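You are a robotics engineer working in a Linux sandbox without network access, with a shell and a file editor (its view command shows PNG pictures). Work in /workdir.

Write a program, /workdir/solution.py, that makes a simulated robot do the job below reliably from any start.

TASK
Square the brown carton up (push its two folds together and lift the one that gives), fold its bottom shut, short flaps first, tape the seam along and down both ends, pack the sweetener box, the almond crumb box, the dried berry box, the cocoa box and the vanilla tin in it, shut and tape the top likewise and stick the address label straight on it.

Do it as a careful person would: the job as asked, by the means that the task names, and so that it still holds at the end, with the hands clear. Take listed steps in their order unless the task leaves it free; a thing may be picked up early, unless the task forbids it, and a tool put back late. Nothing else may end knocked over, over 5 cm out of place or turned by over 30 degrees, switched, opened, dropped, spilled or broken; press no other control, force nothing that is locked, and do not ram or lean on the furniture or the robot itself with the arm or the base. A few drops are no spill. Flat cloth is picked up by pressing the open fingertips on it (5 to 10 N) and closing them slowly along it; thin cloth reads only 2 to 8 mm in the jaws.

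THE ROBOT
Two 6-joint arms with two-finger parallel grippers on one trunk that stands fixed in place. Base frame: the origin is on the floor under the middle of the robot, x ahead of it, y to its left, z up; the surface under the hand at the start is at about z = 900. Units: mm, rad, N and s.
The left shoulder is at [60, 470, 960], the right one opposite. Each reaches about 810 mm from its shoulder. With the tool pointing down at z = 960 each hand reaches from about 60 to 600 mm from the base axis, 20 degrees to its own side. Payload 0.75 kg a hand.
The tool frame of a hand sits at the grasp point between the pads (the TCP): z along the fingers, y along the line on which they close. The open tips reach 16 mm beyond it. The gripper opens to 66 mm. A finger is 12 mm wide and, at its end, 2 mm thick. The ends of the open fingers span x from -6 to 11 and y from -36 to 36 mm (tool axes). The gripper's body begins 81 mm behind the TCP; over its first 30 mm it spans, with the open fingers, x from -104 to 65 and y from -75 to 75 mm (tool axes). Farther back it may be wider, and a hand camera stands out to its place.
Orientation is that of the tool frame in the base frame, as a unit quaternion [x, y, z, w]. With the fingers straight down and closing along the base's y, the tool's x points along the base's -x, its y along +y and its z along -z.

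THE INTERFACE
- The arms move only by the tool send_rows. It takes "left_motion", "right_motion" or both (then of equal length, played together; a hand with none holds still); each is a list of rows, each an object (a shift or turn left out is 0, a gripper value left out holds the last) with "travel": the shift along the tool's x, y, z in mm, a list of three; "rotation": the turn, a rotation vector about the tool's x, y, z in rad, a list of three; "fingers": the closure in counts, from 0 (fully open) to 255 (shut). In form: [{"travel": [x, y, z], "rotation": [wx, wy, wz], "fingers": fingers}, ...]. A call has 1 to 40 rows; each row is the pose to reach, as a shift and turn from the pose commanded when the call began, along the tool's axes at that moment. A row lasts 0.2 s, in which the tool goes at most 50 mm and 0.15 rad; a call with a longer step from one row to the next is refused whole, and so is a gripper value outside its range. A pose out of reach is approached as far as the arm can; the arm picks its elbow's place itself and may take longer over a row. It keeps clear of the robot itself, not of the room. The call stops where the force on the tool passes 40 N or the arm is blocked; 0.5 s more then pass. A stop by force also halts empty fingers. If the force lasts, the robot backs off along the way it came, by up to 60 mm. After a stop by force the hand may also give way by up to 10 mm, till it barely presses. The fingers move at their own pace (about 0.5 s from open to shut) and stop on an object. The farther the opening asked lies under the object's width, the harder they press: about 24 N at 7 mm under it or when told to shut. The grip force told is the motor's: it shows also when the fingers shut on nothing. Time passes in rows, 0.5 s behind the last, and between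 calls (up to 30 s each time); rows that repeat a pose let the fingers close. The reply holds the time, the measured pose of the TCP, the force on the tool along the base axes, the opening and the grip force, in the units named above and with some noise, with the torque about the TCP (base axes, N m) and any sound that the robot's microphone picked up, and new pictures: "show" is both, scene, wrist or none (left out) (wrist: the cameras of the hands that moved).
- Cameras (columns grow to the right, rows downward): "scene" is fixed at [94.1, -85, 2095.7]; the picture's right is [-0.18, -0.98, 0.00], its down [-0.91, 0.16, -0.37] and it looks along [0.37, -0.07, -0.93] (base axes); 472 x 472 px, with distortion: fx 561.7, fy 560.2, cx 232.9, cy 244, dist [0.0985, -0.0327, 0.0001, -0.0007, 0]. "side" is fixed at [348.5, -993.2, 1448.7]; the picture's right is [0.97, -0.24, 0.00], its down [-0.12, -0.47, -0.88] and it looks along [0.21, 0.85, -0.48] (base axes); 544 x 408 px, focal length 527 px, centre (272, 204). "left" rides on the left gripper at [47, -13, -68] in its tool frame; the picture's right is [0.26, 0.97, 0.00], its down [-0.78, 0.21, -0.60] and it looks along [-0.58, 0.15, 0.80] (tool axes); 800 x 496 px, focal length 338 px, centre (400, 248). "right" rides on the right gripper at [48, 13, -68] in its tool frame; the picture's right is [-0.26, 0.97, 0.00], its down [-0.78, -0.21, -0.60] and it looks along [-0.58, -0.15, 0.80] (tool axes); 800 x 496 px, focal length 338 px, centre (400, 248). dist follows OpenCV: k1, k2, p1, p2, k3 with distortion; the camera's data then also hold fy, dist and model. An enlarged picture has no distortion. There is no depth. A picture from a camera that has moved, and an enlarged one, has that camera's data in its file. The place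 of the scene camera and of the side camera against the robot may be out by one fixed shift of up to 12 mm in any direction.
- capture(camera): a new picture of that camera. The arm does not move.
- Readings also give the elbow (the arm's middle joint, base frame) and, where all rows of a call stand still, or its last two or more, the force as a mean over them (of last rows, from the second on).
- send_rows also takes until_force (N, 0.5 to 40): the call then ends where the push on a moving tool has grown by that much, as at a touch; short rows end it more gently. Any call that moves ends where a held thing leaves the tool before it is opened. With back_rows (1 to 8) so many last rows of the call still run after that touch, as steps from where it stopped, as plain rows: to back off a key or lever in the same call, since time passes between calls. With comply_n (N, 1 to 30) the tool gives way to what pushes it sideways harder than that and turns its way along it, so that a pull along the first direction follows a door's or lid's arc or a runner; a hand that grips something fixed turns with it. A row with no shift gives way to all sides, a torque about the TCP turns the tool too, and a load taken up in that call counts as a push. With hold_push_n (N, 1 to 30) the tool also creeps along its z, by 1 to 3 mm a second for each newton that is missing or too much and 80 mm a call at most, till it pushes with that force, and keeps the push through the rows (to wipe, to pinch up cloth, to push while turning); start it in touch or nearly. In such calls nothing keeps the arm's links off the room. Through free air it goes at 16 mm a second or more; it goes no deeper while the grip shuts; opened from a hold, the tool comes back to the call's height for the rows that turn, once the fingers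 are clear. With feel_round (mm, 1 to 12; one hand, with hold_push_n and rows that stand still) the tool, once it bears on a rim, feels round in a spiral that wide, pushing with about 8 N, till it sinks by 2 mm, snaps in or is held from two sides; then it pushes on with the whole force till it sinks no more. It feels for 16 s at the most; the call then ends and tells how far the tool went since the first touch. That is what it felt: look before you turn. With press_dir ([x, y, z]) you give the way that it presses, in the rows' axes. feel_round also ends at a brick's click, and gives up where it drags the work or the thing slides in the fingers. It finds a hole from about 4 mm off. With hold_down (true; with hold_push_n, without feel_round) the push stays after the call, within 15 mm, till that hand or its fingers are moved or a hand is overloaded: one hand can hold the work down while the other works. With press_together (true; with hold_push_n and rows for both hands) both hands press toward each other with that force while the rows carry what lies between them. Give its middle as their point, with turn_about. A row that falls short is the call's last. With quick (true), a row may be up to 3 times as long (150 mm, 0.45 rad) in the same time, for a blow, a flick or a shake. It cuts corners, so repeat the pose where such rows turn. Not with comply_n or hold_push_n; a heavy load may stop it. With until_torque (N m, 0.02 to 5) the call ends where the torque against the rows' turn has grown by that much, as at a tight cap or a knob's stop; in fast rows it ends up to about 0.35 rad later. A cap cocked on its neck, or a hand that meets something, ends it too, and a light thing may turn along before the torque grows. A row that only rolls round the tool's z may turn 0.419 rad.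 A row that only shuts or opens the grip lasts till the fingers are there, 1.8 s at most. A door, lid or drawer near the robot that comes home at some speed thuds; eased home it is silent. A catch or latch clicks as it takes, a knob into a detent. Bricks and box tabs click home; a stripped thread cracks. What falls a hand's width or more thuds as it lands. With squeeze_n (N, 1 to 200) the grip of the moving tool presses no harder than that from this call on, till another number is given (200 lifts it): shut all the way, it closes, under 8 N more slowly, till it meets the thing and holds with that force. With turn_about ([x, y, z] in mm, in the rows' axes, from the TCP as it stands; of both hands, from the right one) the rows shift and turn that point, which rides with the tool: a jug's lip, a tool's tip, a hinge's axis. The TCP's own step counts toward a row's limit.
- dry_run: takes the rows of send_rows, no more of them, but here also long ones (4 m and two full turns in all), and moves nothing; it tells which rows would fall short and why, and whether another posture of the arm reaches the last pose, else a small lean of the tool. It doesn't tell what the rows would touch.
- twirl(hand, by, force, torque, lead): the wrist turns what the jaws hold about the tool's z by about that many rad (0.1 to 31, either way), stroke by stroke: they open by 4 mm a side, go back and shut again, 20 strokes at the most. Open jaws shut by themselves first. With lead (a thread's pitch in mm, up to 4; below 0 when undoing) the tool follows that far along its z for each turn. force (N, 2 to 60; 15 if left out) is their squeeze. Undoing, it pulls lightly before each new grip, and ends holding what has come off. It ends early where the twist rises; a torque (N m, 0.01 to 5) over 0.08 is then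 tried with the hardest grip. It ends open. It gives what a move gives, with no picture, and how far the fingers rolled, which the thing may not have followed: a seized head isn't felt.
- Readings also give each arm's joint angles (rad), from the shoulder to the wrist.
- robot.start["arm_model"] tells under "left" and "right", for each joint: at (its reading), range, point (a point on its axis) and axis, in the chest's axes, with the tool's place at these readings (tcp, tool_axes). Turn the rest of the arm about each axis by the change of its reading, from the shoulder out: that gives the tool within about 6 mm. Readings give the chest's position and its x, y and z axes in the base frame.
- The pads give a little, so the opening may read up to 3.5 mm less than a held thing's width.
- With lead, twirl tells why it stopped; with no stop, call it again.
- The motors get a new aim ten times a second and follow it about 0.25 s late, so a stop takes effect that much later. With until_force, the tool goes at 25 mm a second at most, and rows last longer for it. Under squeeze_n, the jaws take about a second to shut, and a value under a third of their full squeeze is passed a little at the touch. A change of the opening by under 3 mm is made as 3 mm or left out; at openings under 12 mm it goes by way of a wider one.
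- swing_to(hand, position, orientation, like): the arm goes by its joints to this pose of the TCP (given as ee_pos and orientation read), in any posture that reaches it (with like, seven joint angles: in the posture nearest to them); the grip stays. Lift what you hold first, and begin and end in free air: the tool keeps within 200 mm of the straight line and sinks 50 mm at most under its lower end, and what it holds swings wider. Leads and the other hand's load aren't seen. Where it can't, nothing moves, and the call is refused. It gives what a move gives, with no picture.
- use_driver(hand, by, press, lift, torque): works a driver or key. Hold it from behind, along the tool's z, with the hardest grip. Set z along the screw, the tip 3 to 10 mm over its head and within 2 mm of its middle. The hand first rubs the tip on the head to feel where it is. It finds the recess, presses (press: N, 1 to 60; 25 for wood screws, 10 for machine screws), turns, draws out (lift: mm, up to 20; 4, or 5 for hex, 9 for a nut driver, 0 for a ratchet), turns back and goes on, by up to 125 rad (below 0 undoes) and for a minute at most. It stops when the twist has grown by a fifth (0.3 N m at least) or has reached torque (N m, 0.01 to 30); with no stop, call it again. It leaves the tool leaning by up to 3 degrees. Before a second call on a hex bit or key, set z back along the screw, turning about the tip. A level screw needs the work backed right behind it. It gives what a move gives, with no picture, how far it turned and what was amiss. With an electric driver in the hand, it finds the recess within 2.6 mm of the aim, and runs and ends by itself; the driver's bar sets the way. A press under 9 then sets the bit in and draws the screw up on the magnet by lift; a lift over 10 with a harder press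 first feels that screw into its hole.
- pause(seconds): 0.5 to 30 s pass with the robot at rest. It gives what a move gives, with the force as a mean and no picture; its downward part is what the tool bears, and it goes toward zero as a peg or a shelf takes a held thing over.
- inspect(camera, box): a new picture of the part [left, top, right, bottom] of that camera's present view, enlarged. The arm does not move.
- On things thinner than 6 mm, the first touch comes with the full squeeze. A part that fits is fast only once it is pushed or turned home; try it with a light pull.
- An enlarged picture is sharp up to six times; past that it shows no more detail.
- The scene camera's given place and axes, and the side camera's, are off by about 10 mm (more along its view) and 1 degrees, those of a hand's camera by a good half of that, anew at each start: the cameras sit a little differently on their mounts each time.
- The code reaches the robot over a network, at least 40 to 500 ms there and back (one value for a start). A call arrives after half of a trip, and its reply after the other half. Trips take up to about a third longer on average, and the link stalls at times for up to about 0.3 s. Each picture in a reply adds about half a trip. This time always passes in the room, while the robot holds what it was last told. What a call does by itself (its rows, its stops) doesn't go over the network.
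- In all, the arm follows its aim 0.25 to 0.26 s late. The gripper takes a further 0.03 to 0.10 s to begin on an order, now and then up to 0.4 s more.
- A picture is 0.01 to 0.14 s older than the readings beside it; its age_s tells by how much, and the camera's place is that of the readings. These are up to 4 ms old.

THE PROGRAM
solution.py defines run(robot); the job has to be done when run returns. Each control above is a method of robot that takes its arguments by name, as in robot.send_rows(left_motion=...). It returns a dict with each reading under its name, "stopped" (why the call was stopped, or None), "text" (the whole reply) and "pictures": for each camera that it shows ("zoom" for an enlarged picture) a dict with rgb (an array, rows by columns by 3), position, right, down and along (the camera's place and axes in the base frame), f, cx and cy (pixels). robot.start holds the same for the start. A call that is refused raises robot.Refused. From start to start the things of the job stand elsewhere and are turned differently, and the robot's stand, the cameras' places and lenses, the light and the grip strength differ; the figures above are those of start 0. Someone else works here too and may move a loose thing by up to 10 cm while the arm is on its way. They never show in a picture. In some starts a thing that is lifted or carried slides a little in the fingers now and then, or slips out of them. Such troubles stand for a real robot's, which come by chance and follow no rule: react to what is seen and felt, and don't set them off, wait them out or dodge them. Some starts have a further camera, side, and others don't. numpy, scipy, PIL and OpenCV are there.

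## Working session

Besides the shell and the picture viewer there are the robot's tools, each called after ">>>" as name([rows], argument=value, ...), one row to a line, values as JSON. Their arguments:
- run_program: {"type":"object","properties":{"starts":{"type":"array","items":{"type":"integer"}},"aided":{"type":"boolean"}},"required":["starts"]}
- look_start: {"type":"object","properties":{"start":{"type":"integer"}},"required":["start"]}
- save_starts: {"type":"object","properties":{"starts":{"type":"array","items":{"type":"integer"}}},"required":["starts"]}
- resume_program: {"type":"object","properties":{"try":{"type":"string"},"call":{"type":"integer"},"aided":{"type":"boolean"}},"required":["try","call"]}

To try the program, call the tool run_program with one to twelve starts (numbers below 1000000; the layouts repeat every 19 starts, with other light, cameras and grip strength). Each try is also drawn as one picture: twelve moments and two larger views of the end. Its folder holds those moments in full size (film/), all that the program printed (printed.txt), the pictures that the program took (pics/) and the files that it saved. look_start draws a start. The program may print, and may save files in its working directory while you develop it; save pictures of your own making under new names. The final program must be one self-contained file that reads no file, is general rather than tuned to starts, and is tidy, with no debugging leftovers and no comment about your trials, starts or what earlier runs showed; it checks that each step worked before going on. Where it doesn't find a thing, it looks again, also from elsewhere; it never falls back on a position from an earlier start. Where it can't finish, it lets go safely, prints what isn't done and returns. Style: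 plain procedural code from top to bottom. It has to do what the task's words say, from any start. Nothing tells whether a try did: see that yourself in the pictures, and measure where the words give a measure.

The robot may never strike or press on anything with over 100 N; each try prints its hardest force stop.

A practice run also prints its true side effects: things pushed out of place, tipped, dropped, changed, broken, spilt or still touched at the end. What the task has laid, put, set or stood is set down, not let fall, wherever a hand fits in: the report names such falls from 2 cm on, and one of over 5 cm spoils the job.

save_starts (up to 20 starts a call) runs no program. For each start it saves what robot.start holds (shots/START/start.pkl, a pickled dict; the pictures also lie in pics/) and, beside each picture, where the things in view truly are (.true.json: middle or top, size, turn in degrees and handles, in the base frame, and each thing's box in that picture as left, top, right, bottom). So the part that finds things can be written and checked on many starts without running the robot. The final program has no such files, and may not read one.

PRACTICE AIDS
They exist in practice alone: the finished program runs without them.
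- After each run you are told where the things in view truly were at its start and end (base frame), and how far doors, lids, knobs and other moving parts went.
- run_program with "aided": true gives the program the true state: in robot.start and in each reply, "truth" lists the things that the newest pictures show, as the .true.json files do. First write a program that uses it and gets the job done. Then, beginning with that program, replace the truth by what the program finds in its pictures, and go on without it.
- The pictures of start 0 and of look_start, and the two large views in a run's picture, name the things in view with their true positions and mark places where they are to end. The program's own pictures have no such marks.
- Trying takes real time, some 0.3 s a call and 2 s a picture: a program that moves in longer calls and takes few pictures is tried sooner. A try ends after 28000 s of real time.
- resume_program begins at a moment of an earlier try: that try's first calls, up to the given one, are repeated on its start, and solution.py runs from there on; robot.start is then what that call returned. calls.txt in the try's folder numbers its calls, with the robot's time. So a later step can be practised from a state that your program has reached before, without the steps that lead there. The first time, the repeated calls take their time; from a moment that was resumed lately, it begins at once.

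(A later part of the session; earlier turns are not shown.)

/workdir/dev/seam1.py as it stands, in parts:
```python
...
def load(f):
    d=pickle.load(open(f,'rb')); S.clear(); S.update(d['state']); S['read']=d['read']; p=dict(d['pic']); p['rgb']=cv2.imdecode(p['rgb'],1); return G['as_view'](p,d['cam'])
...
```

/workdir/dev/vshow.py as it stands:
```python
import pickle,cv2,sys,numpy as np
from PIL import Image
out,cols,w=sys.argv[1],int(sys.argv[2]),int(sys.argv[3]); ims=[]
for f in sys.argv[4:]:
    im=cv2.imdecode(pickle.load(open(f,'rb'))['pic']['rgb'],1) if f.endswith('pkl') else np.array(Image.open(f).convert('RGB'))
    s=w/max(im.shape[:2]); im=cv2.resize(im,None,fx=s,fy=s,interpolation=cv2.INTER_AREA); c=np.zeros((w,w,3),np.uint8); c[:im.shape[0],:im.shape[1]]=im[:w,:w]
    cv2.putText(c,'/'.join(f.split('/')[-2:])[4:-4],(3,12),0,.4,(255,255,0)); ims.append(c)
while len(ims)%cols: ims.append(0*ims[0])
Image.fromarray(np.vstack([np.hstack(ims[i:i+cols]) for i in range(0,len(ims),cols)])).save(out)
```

View /workdir/pics/m.png

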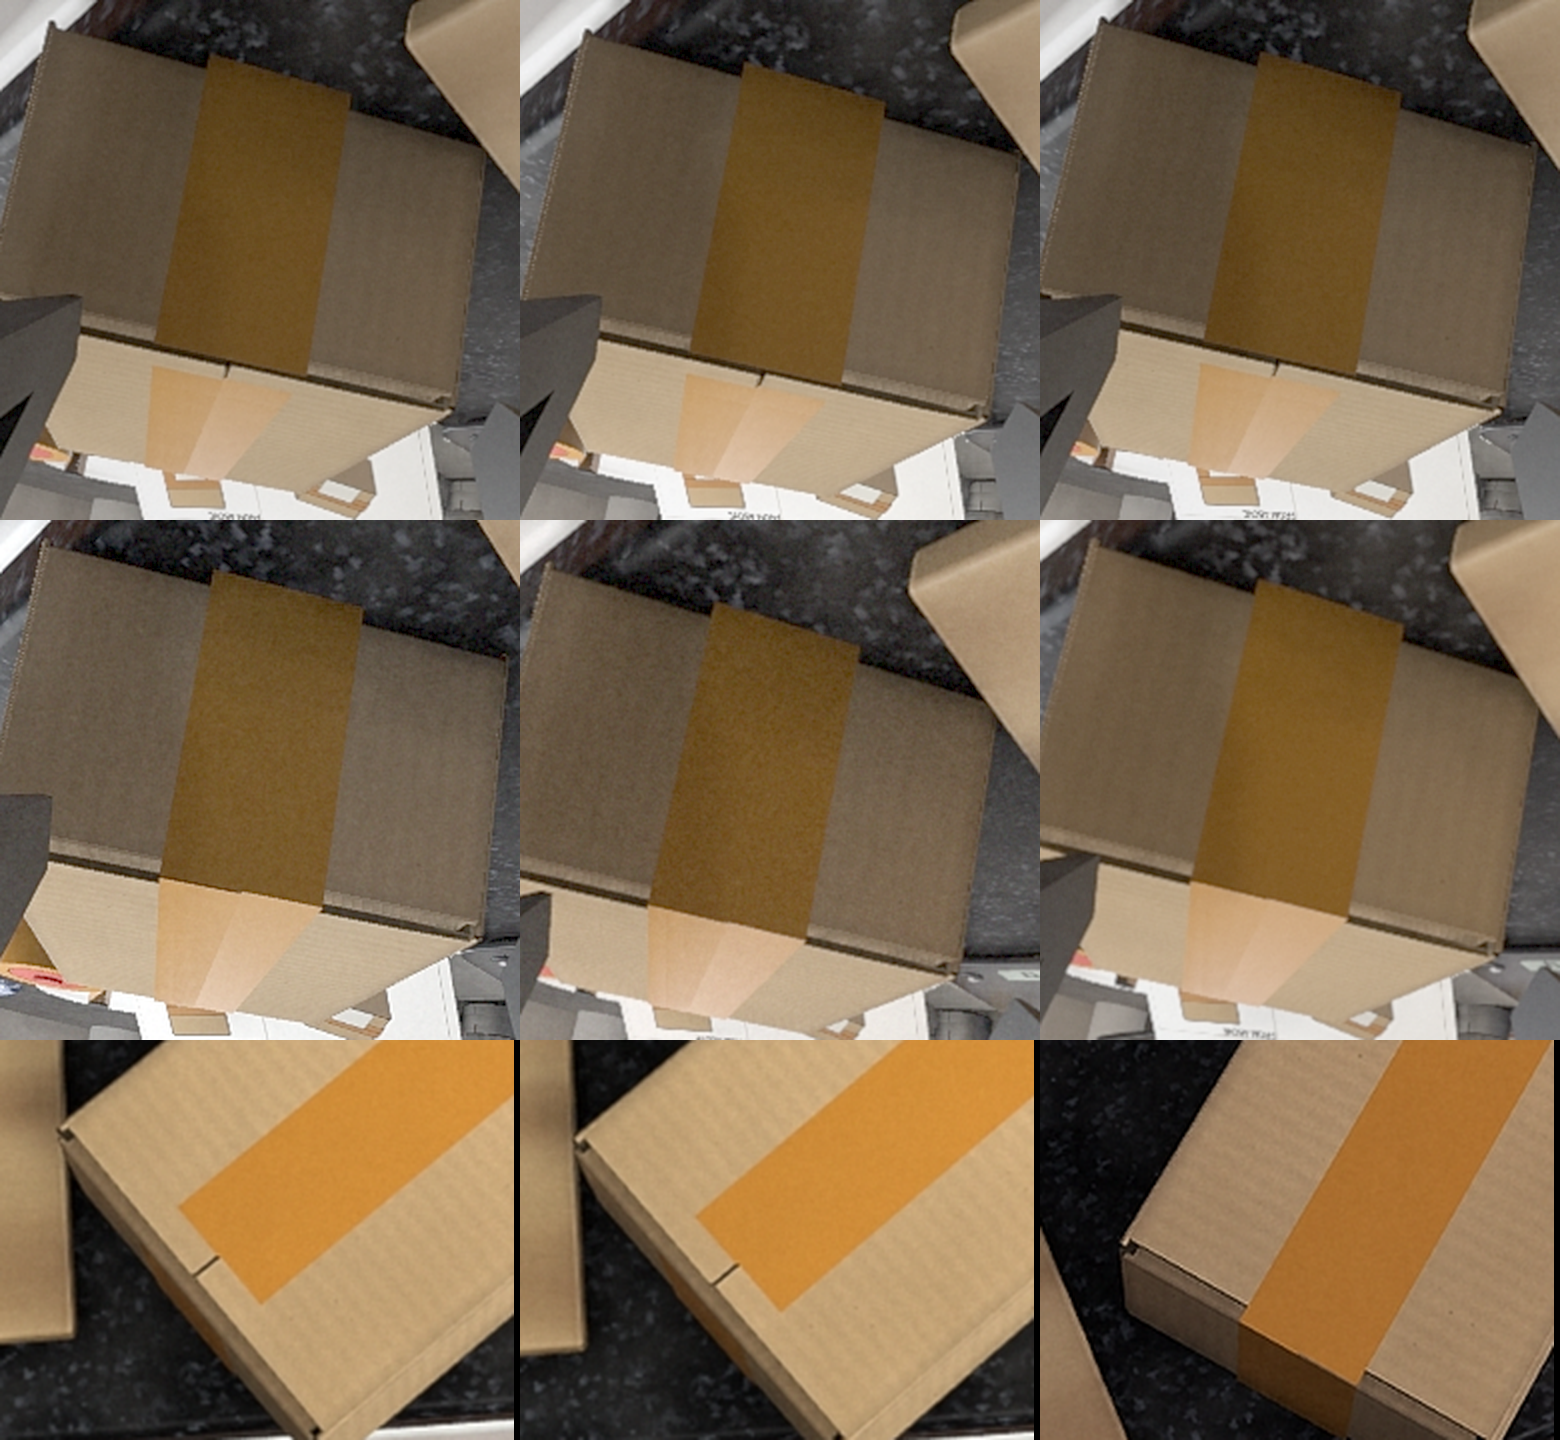

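```bash
cd /workdir && sed -n 478,506p runs/092_start49/log.txt | cut -c1-230; grep -n "def dev_roller" -A22 dev/devlib*.py | cut -c1-220 | head -40; for s in 47 52 53 54 56 58 60 62 64 65; do echo == $s; grep -n -B11 "CKPT.*edge" runs/092_start$s/log.txt | cut -c1-170 | awk -F'[-:]' '{print}' | grep -v "^--" | tail -12 | sed 's/^[0-9]*[-:]//' | grep -v "far flap\|cart"; done
```

```text
    780  C[ 441 -144  950] y-53 t90 Bt=90 Fb=90 Ft=90 Lb=90 Lt=90 Lw=90 Rt=90
  HEARD 781 rip, rip
   781 [37, 113, -6, [0, -6], 0, [0, 1, -6], [-1, 0, 1]] lag [-1. -5.  1.] true [ -7.  37. 111.] yaw 1 lean -6 moved [-3.  2.] -1 w 21.7
  HEARD 782 rip
   782 [61, 113, -10, [0, -6], 0, [0, 1, -6], [-1, 0, 1]] lag [-1. -6.  1.] true [ -9.  60. 112.] yaw 1 lean -10 moved [-3.  2.] -1 w 21.7
  HEARD 783 rip
   783 [84, 113, -14, [0, -6], 0, [0, 1, -6], [-1, 0, 1]] lag [-1. -6.  1.] true [-10.  82. 112.] yaw 0 lean -14 moved [-3.  2.] -1 w 21.7
   784 [87, 113, -14, [0, -6], 0, [0, 1, -6], [-1, 0, 1]] lag [-0. -8.  1.] true [ -9.  83. 111.] yaw 0 lean -14 moved [-3.  2.] -1 w 21.7
  HEARD 785 rip
   785 [98, 113, -14, [0, -6], 0, [0, 1, -6], [-1, 0, 1]] lag [-0. -8.  1.] true [-10.  95. 112.] yaw -0 lean -14 moved [-3.  2.] -1 w 21.7
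   786 [107, 113, -14, [0, -6], 0, [0, 1, -6], [-1, 0, 1]] lag [-1. -2. -0.] true [-12. 108. 111.] yaw 0 lean -14 moved [-3.  2.] -1 w 21.7
CKPT edge 786 t 1897.3 cpu 153 03:46:00
   787 [132, 105, -35, [0, 0], 0, [0, -12, -6], [-1, 0, 1]] lag [-2.  1. -2.] true [-12. 124.  99.] yaw -3 lean -34 moved [-3.  2.] -1 w 21.7
   788 [138, 85, -84, [0, 0], 0, [0, -12, -6], [-2, 1, -2]] lag [-3. -1. -2.] true [-12. 127.  79.] yaw -2 lean -83 moved [-3.  2.] -1 w 21.7
   789 [136, 63, -84, [0, 0], 2, [0, -12, -6], [-3, -1, -2]] lag [-0. -1. -6.] true [ -7. 128.  50.] yaw 0 lean -83 moved [-3.  2.] -1 w 21.7
  HEARD 790 rip
   790 [120, 63, -84, [-4, 0], 2, [0, -12, -6], [0, -1, -6]] lag [-2.  7. -8.] true [ -8. 121.  55.] yaw 0 lean -84 moved [-3. -1.] 0 w 22.0
  HEARD 791 rip
   791 [120, 64, -84, [-4, 0], 2, [0, -6, -6], [0, -1, -6]] lag [-5.  1. -2.] true [ -8. 122.  61.] yaw -1 lean -83 moved [-3. -1.] 0 w 22.0
   792 [120, 66, -84, [-4, 0], 2, [0, -5, -6], [0, -1, -6]] lag [-5.  0. -3.] true [ -9. 121.  64.] yaw -1 lean -83 moved [-3. -1.] 0 w 22.0
   793 [120, 74, -84, [-4, 0], 2, [0, -4, -6], [0, -1, -6]] lag [-4. -0. -6.] true [ -9. 121.  67.] yaw -1 lean -84 moved [-3. -1.] 0 w 22.0
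   794 [120, 76, -84, [-5, 0], 2, [0, -4, -6], [0, -1, -6]] lag [-4. -0. -7.] true [ -8. 122.  68.] yaw -1 lean -84 moved [-3. -1.] 0 w 22.0
   795 [120, 63, -84, [-5, 0], 2, [0, -4, -6], [0, -1, -6]] lag [-3. -1.  1.] true [ -5. 121.  64.] yaw 0 lean -83 moved [-3. -1.] 0 w 22.0
   796 [120, 51, -84, [-5, 0], 2, [0, -4, -6], [0, -1, -6]] lag [-3. -1.  2.] true [ -7. 121.  52.] yaw -1 lean -83 moved [-3. -1.] 0 w 22.0
  HEARD 797 rip, snap, rip
   797 [120, 41, -84, [-5, 0], 2, [0, -5, -6], [0, -1, -6]] lag [-3. -1.  1.] true [ -7. 121.  43.] yaw -1 lean -84 moved [-3. -1.] 0 w 22.0
CKPT cut 797 t 1916.4 cpu 153 03:46:58
  HEARD 798 rip
   798 [120, 45, -60, [-3, 0], 0, [0, -5, -6], [0, -1, -6]] lag [-2.  1. -5.] true [ -8. 122.  44.] yaw -3 lean -61 moved [-3. -1.] 0 w 22.0
dev/devlib2.py:61:def dev_roller(step=None):
dev/devlib2.py-62-    if S.get('dry'): return
dev/devlib2.py-63-    o=''
dev/devlib2.py-64-    if 'red tape gun' in S['now']:
dev/devlib2.py-65-        c,G=dev_gun_true(); f=true_frame(); o='true %s yaw %.0f'%(local(f,c+G@ROLLER).round(),wrap(heading(-G[:,2])-heading(f[1][:,0])))
dev/devlib2.py-66-        o+=' lean %.0f moved %s %.0f'%(np.degrees(np.arctan2(*((G[:,0]@f[1])[1:]*(1,-1)))),local(S['carton'],f[0])[:2].round(),wrap(heading(f[1][:,0])-heading(S['carton'][1][:,0])))
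dev/devlib2.py-67-    print('  ',S['calls'],[round(float(a)) if np.ndim(a)==0 else vec(a).round().astype(int).tolist() for a in step],'lag',(lag('right')@S['carton'][1]).round(),o,'w',width('right'))
dev/devlib2.py-68-@safe
dev/devlib2.py-69-def dev_found(what,f):
dev/devlib2.py-70-    o=''; name={'flat carton':'brown carton','carton':'brown carton','label':'address label','tape gun':'red tape gun','held gun':'red tape gun'}.get(what,what); t=S['truth'].get(name)
dev/devlib2.py-71-    if t and what=='held gun':
dev/devlib2.py-72-        g=dev_gun_true(); o='err %s rot %s'%(((at(f,*ROLLER)-at(g,*ROLLER))@S['carton'][1]).round(),(np.degrees(rotvec(f[1]@g[1].T))@S['carton'][1]).round())
dev/devlib2.py-73-    elif t:
dev/devlib2.py-74-        g=flat_frame(*t['centre'][:2],wrap(t['yaw']+90*(what!='tape gun'),180))
dev/devlib2.py-75-        if what=='flat carton': g=nudged(g,0,105-FLAT_HALF,0)
dev/devlib2.py-76-        if what=='carton': g=true_frame()
dev/devlib2.py-77-        e=(local(g,f[0])[:2].round().astype(int),wrap(heading(f[1][:,0])-heading(g[1][:,0]),180)*('tin' not in what)); o='err %s %.1f'%e+' BAD'*int(norm(e[0])>8 or abs(e[1])>5)
dev/devlib2.py-78-    if what=='carton':
dev/devlib2.py-79-        o+=' flaps %s shear %.0f'%(f[2].round().astype(int),SC['numbers'][3])
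dev/devlib2.py-80-        if t:
dev/devlib2.py-81-            e=S['end']; g=lambda w:S['truth'].get(f'brown carton {w} {e} flap',{}).get('now',np.nan); a=(vec(g('back'),g('left'),g('front'),g('right')) if e=='bottom' else vec(g('front'),g('left'),g('ba
dev/devlib2.py-82-            o+=' true %s'%a.round()+' BADFLAP'*int(np.nanmax(np.abs(a-f[2])[::2])>10)
dev/devlib2.py-83-    if what=='held gun': o+=' %s'%SC['numbers']
== 47
    872  C[ 442 -178  950] y-49 t90 Bt=90 Fb=90 Ft=88 Lb=90 Lt=90 Lw=90 Rt=90
  HEARD 873 rip
   873 [37, 113, -6, [0, -6], 0, [0, 4, -2], [0, -1, 3]] lag [-6. -3.  2.] true [ -1.  41. 114.] yaw -2 lean -7 moved [-2.  1.] -0 w 22.0
  HEARD 874 rip, rip
   874 [61, 113, -10, [0, -6], 0, [0, 4, -2], [0, -1, 3]] lag [-4. -4.  2.] true [  2.  62. 113.] yaw -2 lean -11 moved [-2.  1.] -0 w 22.0
  HEARD 875 rip
   875 [84, 113, -14, [0, -6], 0, [0, 4, -3], [0, -1, 3]] lag [-3. -2.  2.] true [  3.  88. 113.] yaw -2 lean -15 moved [-2.  1.] -0 w 22.0
   876 [87, 113, -14, [0, -6], 0, [0, 4, -3], [0, -1, 3]] lag [-3. -4.  3.] true [  1.  88. 113.] yaw -3 lean -15 moved [-2.  1.] -0 w 21.6
  HEARD 877 rip
   877 [98, 113, -14, [0, -6], 0, [0, 4, -3], [0, -1, 3]] lag [-4. -3.  3.] true [  2. 101. 113.] yaw -2 lean -15 moved [-2.  1.] -0 w 21.6
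   878 [107, 113, -14, [0, -6], 0, [0, 4, -3], [0, -1, 3]] lag [-7.  0. -1.] true [ -1. 112. 109.] yaw -2 lean -15 moved [-2.  1.] -0 w 21.6
CKPT edge 878 t 2026.8 cpu 162 03:50:45
== 52
  HEARD 782 rip
   782 [37, 113, -6, [0, -6], 0, [0, 1, -7], [3, -2, 1]] lag [ 0. -4. -0.] true [ -3.  37. 111.] yaw -1 lean -7 moved [ 1. -1.] 0 w 22.1
  HEARD 783 rip
   783 [61, 113, -10, [0, -6], 0, [0, 1, -8], [3, -2, 1]] lag [ 1. -7.  0.] true [ -2.  57. 111.] yaw -1 lean -12 moved [ 1. -1.] 0 w 21.8
  HEARD 784 rip
   784 [84, 113, -14, [0, -6], 0, [0, 1, -8], [3, -2, 1]] lag [ 0. -8.  0.] true [ -4.  80. 111.] yaw -2 lean -15 moved [ 1. -1.] 0 w 21.8
   785 [87, 113, -14, [0, -6], 0, [0, 1, -8], [3, -2, 1]] lag [ 0. -7.  0.] true [ -3.  82. 111.] yaw -2 lean -16 moved [ 1. -1.] 0 w 21.8
  HEARD 786 rip
   786 [98, 113, -14, [0, -6], 0, [0, 1, -8], [3, -2, 1]] lag [ 2. -8.  0.] true [ -2.  93. 111.] yaw -2 lean -16 moved [ 1. -1.] 0 w 21.8
   787 [107, 113, -14, [0, -6], 0, [0, 1, -8], [3, -2, 1]] lag [ 2. -7.  0.] true [ -2. 103. 111.] yaw -2 lean -15 moved [ 1. -1.] 0 w 21.8
   788 [116, 113, -14, [0, -6], 0, [0, 1, -8], [3, -2, 1]] lag [-2. -1. -6.] true [ -5. 119. 104.] yaw -1 lean -15 moved [ 1. -1.] 0 w 21.8
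CKPT edge 788 t 1796.5 cpu 158 03:42:38
== 53
  HEARD 768 rip
   768 [37, 113, -6, [0, -6], 0, [0, 5, -2], [-4, 1, -5]] lag [-6. -5. -5.] true [ -5.  33. 111.] yaw -0 lean -9 moved [ 3. -0.] 0 w 21.9
  HEARD 769 rip
   769 [61, 113, -10, [0, -6], 0, [0, 5, -2], [-4, 1, -5]] lag [-3. -7. -6.] true [ -0.  55. 112.] yaw -0 lean -14 moved [ 3. -0.] 0 w 21.9
  HEARD 770 rip
   770 [84, 113, -14, [0, -6], 0, [0, 5, -3], [-4, 1, -5]] lag [-4. -6. -5.] true [ -3.  79. 111.] yaw -0 lean -17 moved [ 3. -0.] 0 w 21.9
   771 [87, 113, -14, [0, -6], 0, [0, 5, -3], [-4, 1, -5]] lag [-4. -7. -5.] true [ -1.  79. 111.] yaw -0 lean -18 moved [ 3. -0.] 0 w 21.9
  HEARD 772 rip
   772 [98, 113, -14, [0, -6], 0, [0, 5, -3], [-4, 1, -5]] lag [-3. -6. -5.] true [ -2.  91. 111.] yaw -0 lean -18 moved [ 3. -0.] 0 w 21.9
   773 [107, 113, -14, [0, -6], 0, [0, 5, -3], [-4, 1, -5]] lag [-3. -5. -5.] true [ -1. 100. 111.] yaw -0 lean -18 moved [ 3. -0.] 0 w 21.9
   774 [116, 113, -14, [0, -6], 0, [0, 5, -3], [-4, 1, -5]] lag [ -9.   5. -13.] true [ -6. 121. 102.] yaw 0 lean -17 moved [ 3. -0.] 0 w 21.9
CKPT edge 774 t 1770.8 cpu 154 03:42:30
== 54
  HEARD 778 rip
   778 [37, 113, -6, [0, -6], 0, [0, -2, -6], [-2, -1, 1]] lag [-6. -6.  1.] true [ -1.  36. 112.] yaw -3 lean -6 moved [ 1. -2.] -0 w 21.8
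  HEARD 779 rip
   779 [61, 113, -10, [0, -6], 0, [0, -2, -6], [-2, -1, 1]] lag [-5. -6.  1.] true [  0.  58. 112.] yaw -2 lean -10 moved [ 1. -2.] -0 w 21.8
  HEARD 780 rip
   780 [84, 113, -14, [0, -6], 0, [0, -2, -6], [-2, -1, 1]] lag [-5. -6.  1.] true [  1.  85. 112.] yaw -2 lean -13 moved [ 1. -2.] -0 w 21.7
   781 [87, 113, -14, [0, -6], 0, [0, -2, -6], [-2, -1, 1]] lag [-5. -7.  1.] true [  1.  84. 112.] yaw -2 lean -14 moved [ 1. -2.] -0 w 21.7
  HEARD 782 rip
   782 [98, 113, -14, [0, -6], 0, [0, -2, -6], [-2, -1, 1]] lag [-4. -6.  1.] true [  1.  96. 112.] yaw -2 lean -14 moved [ 1. -2.] -0 w 21.7
   783 [107, 113, -14, [0, -6], 0, [0, -2, -6], [-2, -1, 1]] lag [-3. -9.  0.] true [  3. 103. 112.] yaw -2 lean -14 moved [ 1. -2.] -0 w 21.7
   784 [116, 113, -14, [0, -6], 0, [0, -2, -6], [-2, -1, 1]] lag [-9. -0. -8.] true [ -5. 119. 103.] yaw -2 lean -14 moved [ 1. -2.] -0 w 21.7
CKPT edge 784 t 1627.7 cpu 166 03:36:13
== 56
    840  C[ 437 -143  950] y-50 t90 Bt=90 Fb=90 Ft=90 Lb=90 Lt=90 Lw=90 Rt=90
  HEARD 841 rip
   841 [37, 113, -6, [0, -6], 0, [0, 5, -5], [-3, -2, -1]] lag [-6. -3. -2.] true [ -7.  40. 112.] yaw 1 lean -7 moved [-2.  2.] -0 w 21.8
  HEARD 842 rip
   842 [61, 113, -10, [0, -6], 0, [0, 5, -6], [-3, -2, -1]] lag [-6. -3. -1.] true [ -8.  65. 112.] yaw 1 lean -10 moved [-2.  2.] -0 w 21.8
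  HEARD 843 rip
   843 [84, 113, -14, [0, -6], 0, [0, 5, -7], [-3, -2, -1]] lag [-5. -5. -1.] true [ -7.  87. 112.] yaw 1 lean -14 moved [-2.  2.] -0 w 21.8
  HEARD 844 rip
   844 [87, 113, -14, [0, -6], 0, [0, 5, -7], [-3, -2, -1]] lag [-4. -5. -1.] true [ -7.  91. 112.] yaw 1 lean -14 moved [-2.  2.] -0 w 21.8
   845 [98, 113, -14, [0, -6], 0, [0, 5, -7], [-3, -2, -1]] lag [-6. -6. -1.] true [-10. 102. 112.] yaw 1 lean -13 moved [-2.  2.] -0 w 21.8
   846 [107, 113, -14, [0, -6], 0, [0, 5, -7], [-3, -2, -1]] lag [-9. -1. -7.] true [-12. 114. 106.] yaw 2 lean -14 moved [-2.  2.] -0 w 21.8
CKPT edge 846 t 1908.4 cpu 169 03:45:58
== 58
  HEARD 710 rip
   710 [61, 113, -10, [0, -6], 0, [0, 2, -2], [2, 1, 4]] lag [-2. -3.  3.] true [ -5.  49. 112.] yaw 2 lean -14 moved [1. 1.] -0 w 21.6
  HEARD 711 rip
   711 [84, 113, -14, [0, -6], 0, [0, 2, -3], [2, 1, 4]] lag [ 0. -5.  3.] true [ -6.  72. 111.] yaw 1 lean -17 moved [1. 1.] -0 w 21.6
  HEARD 712 rip
   712 [87, 113, -14, [0, -6], 0, [0, 2, -4], [2, 1, 4]] lag [ 0. -5.  4.] true [ -6.  75. 111.] yaw 1 lean -17 moved [1. 1.] -0 w 21.6
   713 [98, 113, -14, [0, -6], 0, [0, 2, -4], [2, 1, 4]] lag [-0. -6.  4.] true [ -5.  85. 111.] yaw 1 lean -18 moved [1. 1.] -0 w 21.6
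  HEARD 714 rip
   714 [107, 113, -14, [0, -6], 0, [0, 2, -4], [2, 1, 4]] lag [-0. -6.  4.] true [ -5.  94. 111.] yaw 1 lean -18 moved [1. 1.] -0 w 21.6
   715 [116, 113, -14, [0, -6], 0, [0, 2, -4], [2, 1, 4]] lag [-1. -6.  4.] true [ -4. 102. 111.] yaw 1 lean -18 moved [1. 1.] -0 w 21.6
   716 [125, 113, -14, [0, -6], 0, [0, 2, -4], [2, 1, 4]] lag [-2.  0. -1.] true [ -7. 116. 107.] yaw 2 lean -18 moved [1. 1.] -0 w 21.6
CKPT edge 716 t 1519.8 cpu 148 03:33:13
== 60
  HEARD 770 rip
   770 [37, 113, -6, [0, -6], 0, [0, 1, 0], [-2, -1, 2]] lag [-7. -3.  1.] true [ -5.  32. 112.] yaw 0 lean -7 moved [-0.  1.] -0 w 21.6
  HEARD 771 rip
   771 [61, 113, -10, [0, -6], 0, [0, 1, -2], [-2, -1, 2]] lag [-6. -3.  2.] true [ -4.  58. 112.] yaw 0 lean -11 moved [-0.  1.] -0 w 21.6
  HEARD 772 rip
   772 [84, 113, -14, [0, -6], 0, [0, 1, -2], [-2, -1, 2]] lag [-8. -4.  2.] true [ -6.  80. 111.] yaw -0 lean -15 moved [-0.  1.] -0 w 21.6
   773 [87, 113, -14, [0, -6], 0, [0, 1, -2], [-2, -1, 2]] lag [-8. -5.  2.] true [ -5.  82. 111.] yaw -0 lean -15 moved [-0.  1.] -0 w 21.6
  HEARD 774 rip
   774 [98, 113, -14, [0, -6], 0, [0, 1, -2], [-2, -1, 2]] lag [-9. -5.  2.] true [ -7.  94. 111.] yaw -0 lean -15 moved [-0.  1.] -0 w 21.6
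   775 [107, 113, -14, [0, -6], 0, [0, 1, -2], [-2, -1, 2]] lag [-8. -5.  2.] true [ -6. 101. 111.] yaw -0 lean -15 moved [-0.  1.] -0 w 21.6
   776 [116, 113, -14, [0, -6], 0, [0, 1, -2], [-2, -1, 2]] lag [-10.   0.  -4.] true [ -7. 116. 106.] yaw 0 lean -15 moved [-0.  1.] -0 w 21.6
CKPT edge 776 t 1605.4 cpu 156 03:36:18
== 62
    738  C[ 450 -184  950] y-55 t90 Bt=90 Fb=90 Ft=90 Lb=90 Lt=90 Lw=90 Rt=90
  HEARD 739 rip
   739 [37, 113, -6, [0, -6], 0, [0, -3, -5], [-1, 0, 4]] lag [-6. -4.  4.] true [ -8.  36. 112.] yaw 2 lean -5 moved [-1.  0.] -1 w 21.8
  HEARD 740 rip
   740 [61, 113, -10, [0, -6], 0, [0, -3, -5], [-1, 0, 4]] lag [-6. -5.  4.] true [ -8.  60. 112.] yaw 2 lean -8 moved [-1.  0.] -1 w 21.8
  HEARD 741 rip
   741 [84, 113, -14, [0, -6], 0, [0, -3, -5], [-1, 0, 4]] lag [-5. -3.  4.] true [ -6.  89. 112.] yaw 2 lean -11 moved [-1.  0.] -1 w 21.8
  HEARD 742 rip
   742 [87, 113, -14, [0, -6], 0, [0, -3, -5], [-1, 0, 4]] lag [-5. -4.  3.] true [ -5.  90. 111.] yaw 2 lean -11 moved [-1.  0.] -1 w 21.8
   743 [98, 113, -14, [0, -6], 0, [0, -3, -5], [-1, 0, 4]] lag [-5. -5.  4.] true [ -5. 100. 111.] yaw 2 lean -11 moved [-1.  0.] -1 w 21.8
   744 [107, 113, -14, [0, -6], 0, [0, -3, -5], [-1, 0, 4]] lag [-8.  1. -1.] true [-10. 114. 107.] yaw 2 lean -11 moved [-1.  0.] -1 w 21.8
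CKPT edge 744 t 1651.0 cpu 149 03:39:19
== 64
  HEARD 778 rip
   778 [37, 113, -6, [0, -6], 0, [0, 8, -2], [1, 0, 4]] lag [-4. -5.  2.] true [ -1.  25. 112.] yaw -2 lean -11 moved [0. 2.] 0 w 21.7
  HEARD 779 rip
   779 [61, 113, -10, [0, -6], 0, [0, 8, -4], [1, 0, 4]] lag [-3. -3.  3.] true [  0.  54. 112.] yaw -2 lean -14 moved [0. 2.] 0 w 21.7
  HEARD 780 rip
   780 [84, 113, -14, [0, -6], 0, [0, 8, -5], [1, 0, 4]] lag [-3. -4.  3.] true [  1.  76. 111.] yaw -2 lean -18 moved [0. 2.] 0 w 21.7
   781 [87, 113, -14, [0, -6], 0, [0, 8, -6], [1, 0, 4]] lag [-2. -5.  4.] true [  1.  78. 111.] yaw -2 lean -18 moved [0. 2.] 0 w 21.7
  HEARD 782 rip
   782 [98, 113, -14, [0, -6], 0, [0, 8, -6], [1, 0, 4]] lag [-2. -4.  4.] true [  1.  91. 111.] yaw -2 lean -17 moved [0. 2.] 0 w 21.7
   783 [107, 113, -14, [0, -6], 0, [0, 8, -6], [1, 0, 4]] lag [-3. -5.  4.] true [  0.  99. 111.] yaw -2 lean -17 moved [0. 2.] 0 w 21.7
   784 [116, 113, -14, [0, -6], 0, [0, 8, -6], [1, 0, 4]] lag [-5.  0.  1.] true [ -2. 114. 108.] yaw -2 lean -17 moved [0. 2.] 0 w 21.7
CKPT edge 784 t 1787.1 cpu 154 03:44:10
== 65
  HEARD 701 rip
   701 [37, 113, -6, [0, -6], 0, [0, 2, -1], [-2, -2, 0]] lag [-6. -5. -1.] true [ -9.  33. 112.] yaw 1 lean -8 moved [-1.  1.] -1 w 21.8
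  HEARD 702 rip
   702 [61, 113, -10, [0, -6], 0, [0, 2, -2], [-2, -2, 0]] lag [-5. -6. -1.] true [ -9.  55. 112.] yaw 1 lean -12 moved [-1.  1.] -1 w 21.8
  HEARD 703 rip
   703 [84, 113, -14, [0, -6], 0, [0, 2, -2], [-2, -2, 0]] lag [-4. -7. -1.] true [ -8.  77. 111.] yaw 0 lean -16 moved [-1.  1.] -1 w 21.8
   704 [87, 113, -14, [0, -6], 0, [0, 2, -3], [-2, -2, 0]] lag [-3. -8. -0.] true [ -9.  81. 111.] yaw 0 lean -16 moved [-1.  1.] -1 w 21.8
  HEARD 705 rip
   705 [98, 113, -14, [0, -6], 0, [0, 2, -3], [-2, -2, 0]] lag [-2. -8. -0.] true [ -7.  90. 111.] yaw 0 lean -16 moved [-1.  1.] -1 w 21.8
   706 [107, 113, -14, [0, -6], 0, [0, 2, -3], [-2, -2, 0]] lag [-3. -7. -0.] true [ -7. 100. 111.] yaw 0 lean -16 moved [-1.  1.] -1 w 21.8
   707 [116, 113, -14, [0, -6], 0, [0, 2, -3], [-2, -2, 0]] lag [-6. -2. -5.] true [-12. 113. 106.] yaw 1 lean -17 moved [-1.  1.] -1 w 21.8
CKPT edge 707 t 1678.3 cpu 140 03:38:43
```

```bash
cd /workdir && python3 - <<'E'
import json,glob,numpy as np
T=np.array([[0.26,0.97,0],[-0.78,0.21,-0.60],[-0.58,0.15,0.80]])
L=[]
for d in ['094_start79','094_start76','094_start80','094_start77','094_start78','092_start60','094_start81']:
    for f in sorted(glob.glob(f'runs/{d}/pics/*_left.json')):
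        c=json.load(open(f)); A=np.array([c['right'],c['down'],c['along']]); e=np.array(c['position'])
        R=A.T@T; tip=e-R@np.array([47,-13,-68])+16*R[:,2]
        if tip[0]>540 and tip[2]<1030 and tip[1]>-90: print(f[5:],tip.round(),R[:,2].round(2),R[:,1].round(2)); L.append(f[:-4]+'png')
E
grep -n "relay\|pick sweet\|calibration\|ahead" runs/092_start60/log.txt | cut -c1-260 | head -12; sed -n 415,470p runs/094_start79/calls.txt | awk '{printf "%s:%s:%s ", $1,$2,substr($4,1,4)}'; echo; grep -B4 -A8 capture runs/094_start76/calls.txt | sed -n 28,75p | awk '{printf "%s:%s:%s ", $1,$2,substr($4,1,4)}'; python3 dev/vshow.py pics/m.png 2 760 $(python3 - <<'E'
import json,glob,numpy as np
T=np.array([[0.26,0.97,0],[-0.78,0.21,-0.60],[-0.58,0.15,0.80]])
for d in ['094_start79','094_start76','094_start80','092_start60']:
    for f in sorted(glob.glob(f'runs/{d}/pics/*_left.json')):
        c=json.load(open(f)); A=np.array([c['right'],c['down'],c['along']]); e=np.array(c['position'])
        R=A.T@T; tip=e-R@np.array([47,-13,-68])+16*R[:,2]
        if tip[0]>540 and tip[2]<1030 and tip[1]>30: print(f[:-4]+'png'); break
E
)
```

```text
094_start79/pics/482_left.json [615.  79. 972.] [ 0.71  0.02 -0.7 ] [-0.04  1.   -0.01]
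094_start79/pics/494_left.json [617.  79. 967.] [ 0.71  0.02 -0.71] [-0.04  1.   -0.01]
094_start79/pics/509_left.json [ 618.   79. 1000.] [ 0.74 -0.02 -0.68] [-0.02  1.   -0.05]
094_start79/pics/520_left.json [618.  82. 998.] [ 0.73 -0.04 -0.68] [ 0.01  1.   -0.04]
094_start79/pics/530_left.json [ 616.   78. 1001.] [ 0.74 -0.04 -0.67] [-0.01  1.   -0.05]
094_start79/pics/540_left.json [ 616.   78. 1002.] [ 0.74 -0.04 -0.68] [-0.    1.   -0.05]
094_start79/pics/551_left.json [ 616.   79. 1000.] [ 0.74 -0.02 -0.68] [-0.02  1.   -0.05]
094_start76/pics/415_left.json [609.  63. 976.] [ 0.76  0.01 -0.65] [0.02 1.   0.04]
094_start80/pics/503_left.json [606.  60. 976.] [ 0.75 -0.01 -0.66] [0.02 1.   0.02]
094_start80/pics/513_left.json [607.  59. 978.] [ 0.76 -0.01 -0.65] [0.01 1.   0.01]
094_start77/pics/390_left.json [561.  14. 983.] [ 0.76 -0.   -0.65] [0.02 1.   0.03]
094_start77/pics/399_left.json [561.  13. 978.] [ 0.76 -0.01 -0.65] [0.03 1.   0.03]
094_start78/pics/429_left.json [561.  21. 976.] [ 0.73 -0.04 -0.69] [ 0.01  1.   -0.05]
094_start78/pics/440_left.json [560.  19. 976.] [ 0.73 -0.04 -0.69] [ 0.    1.   -0.05]
092_start60/pics/402_left.json [615.  80. 972.] [ 0.71  0.04 -0.7 ] [-0.06  1.   -0.  ]
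092_start60/pics/411_left.json [615.  80. 970.] [ 0.71  0.03 -0.7 ] [-0.06  1.   -0.  ]
094_start81/pics/428_left.json [566.  25. 968.] [ 0.73  0.04 -0.68] [-0.03  1.    0.04]
14:   calibration 15 [ 0  1  1 -1  0  0  0  0  0  0  1 -1  0  1 -1 -1  0  1 -1  1  2  1  0 -1  0 -1  0 -1  0  1] [ 4.2  3.4 -1.7  0.4 -0.1  0.7] [ 1.1 -0.1  0.  -2.5 -1.3 -2.6  0.8 -0.5] [-0.8 -0.  -0.5  1.9  0.  -1.6 -2.  -1.4]
27:   calibration 15 [ 0  1  1 -1  0  0  0  0  0  0  1 -1  0  1 -1 -1  0  1 -1  1  2  1  0 -1 -1 -1  0 -1  0  1  0  0] [ 5.2  2.9 -3.9  0.4  0.   0.8] [ 1.1  0.   0.  -2.5 -1.3 -2.6  1.  -1.6] [-0.8  0.1 -0.5  1.9  0.  -1.6 -2.  -3.2]
119:   ahead [0.6 2.7 0. ] None 0.61
234:   relay sweetener box left (0, 42, 0, 0) [ 410.5 -100.   900. ] -15
235:   ahead [31.6 -4.5  0. ] 0.63 0.61
236:351 pick sweetener box l [612.  72. 977.] lag [ 0.5  1.  -0.2] rot 0.6 F [-14  14  -4] w 66.0
246:   relay sweetener box left (0, 42, 0, 0) [ 410.5 -100.   900. ] -15
247:   ahead [30.4 -4.   0. ] 0.63 0.61
248:365 pick sweetener box l [613.  69. 937.] lag [ 1.3 -2.   0.2] rot 0.3 F [-4  2  0] w 47.3
251:    relayed sweetener box [413.0, -98.0, 918.0] -106.0 0
260:   ahead [ 1.5 -4.   0. ] 0.96 0.61
261:393 pick sweetener box r [413. -98. 923.] lag [-0.3 -1.3  0.1] rot 0.4 F [0 1 0] w 47.3
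415:978.7:send 416:980.3:send 417:981.4:send 418:984.7:send 419:985.8:send 420:987.3:send 421:991.2:send 422:991.4:insp 423:994.7:insp 424:998.0:insp 425:1004.9:send 426:1006.4:send 427:1007.3:send 428:1007.4:capt 429:1008.5:send 430:1010.0:send 431:1015.7:send 432:1015.8:insp 433:1018.8:insp 434:1025.5:send 435:1027.0:send 436:1028.0:send 437:1028.9:send 438:1029.8:send 439:1030.0:capt 440:1031.6:send 441:1032.5:send 442:1033.4:send 443:1034.3:send 444:1035.9:send 445:1038.4:send 446:1041.3:send 447:1042.2:send 448:1043.2:send 449:1048.9:send 450:1049.1:insp 451:1052.5:insp 452:1059.2:send 453:1060.9:send 454:1061.1:capt 455:1062.8:send 456:1064.0:send 457:1065.3:send 458:1067.2:send 459:1072.7:send 460:1072.9:insp 461:1076.2:insp 462:1082.7:send 463:1084.3:send 464:1084.5:capt 465:1086.1:send 466:1087.4:send 467:1088.7:send 468:1090.5:send 469:1096.0:send 470:1096.2:insp 
300:662.1:send --:: 360:815.3:send 361:816.1:send 362:816.9:send 363:817.7:send 364:817.8:capt 365:819.3:send 366:820.1:send 367:820.9:send 368:821.7:send 369:823.3:send 370:825.7:send 371:827.9:send 372:829.6:send --:: 388:856.6:send 389:857.4:send 390:858.2:send 391:859.0:send 392:859.1:capt 393:860.7:send 394:861.5:send 395:863.2:send 396:865.6:send 397:866.7:send 398:868.9:send 399:871.7:send 400:872.5:send --:: 415:898.5:send 416:899.3:send 417:900.1:send 418:901.0:send 419:901.0:capt 420:902.0:send 421:903.4:send 422:909.0:send 423:909.1:insp 424:912.3:insp 425:919.3:send 426:920.8:send 427:922.0:send 428:922.8:send 429:923.6:send 430:923.7:capt 431:925.2:send 432:926.0:send 
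```

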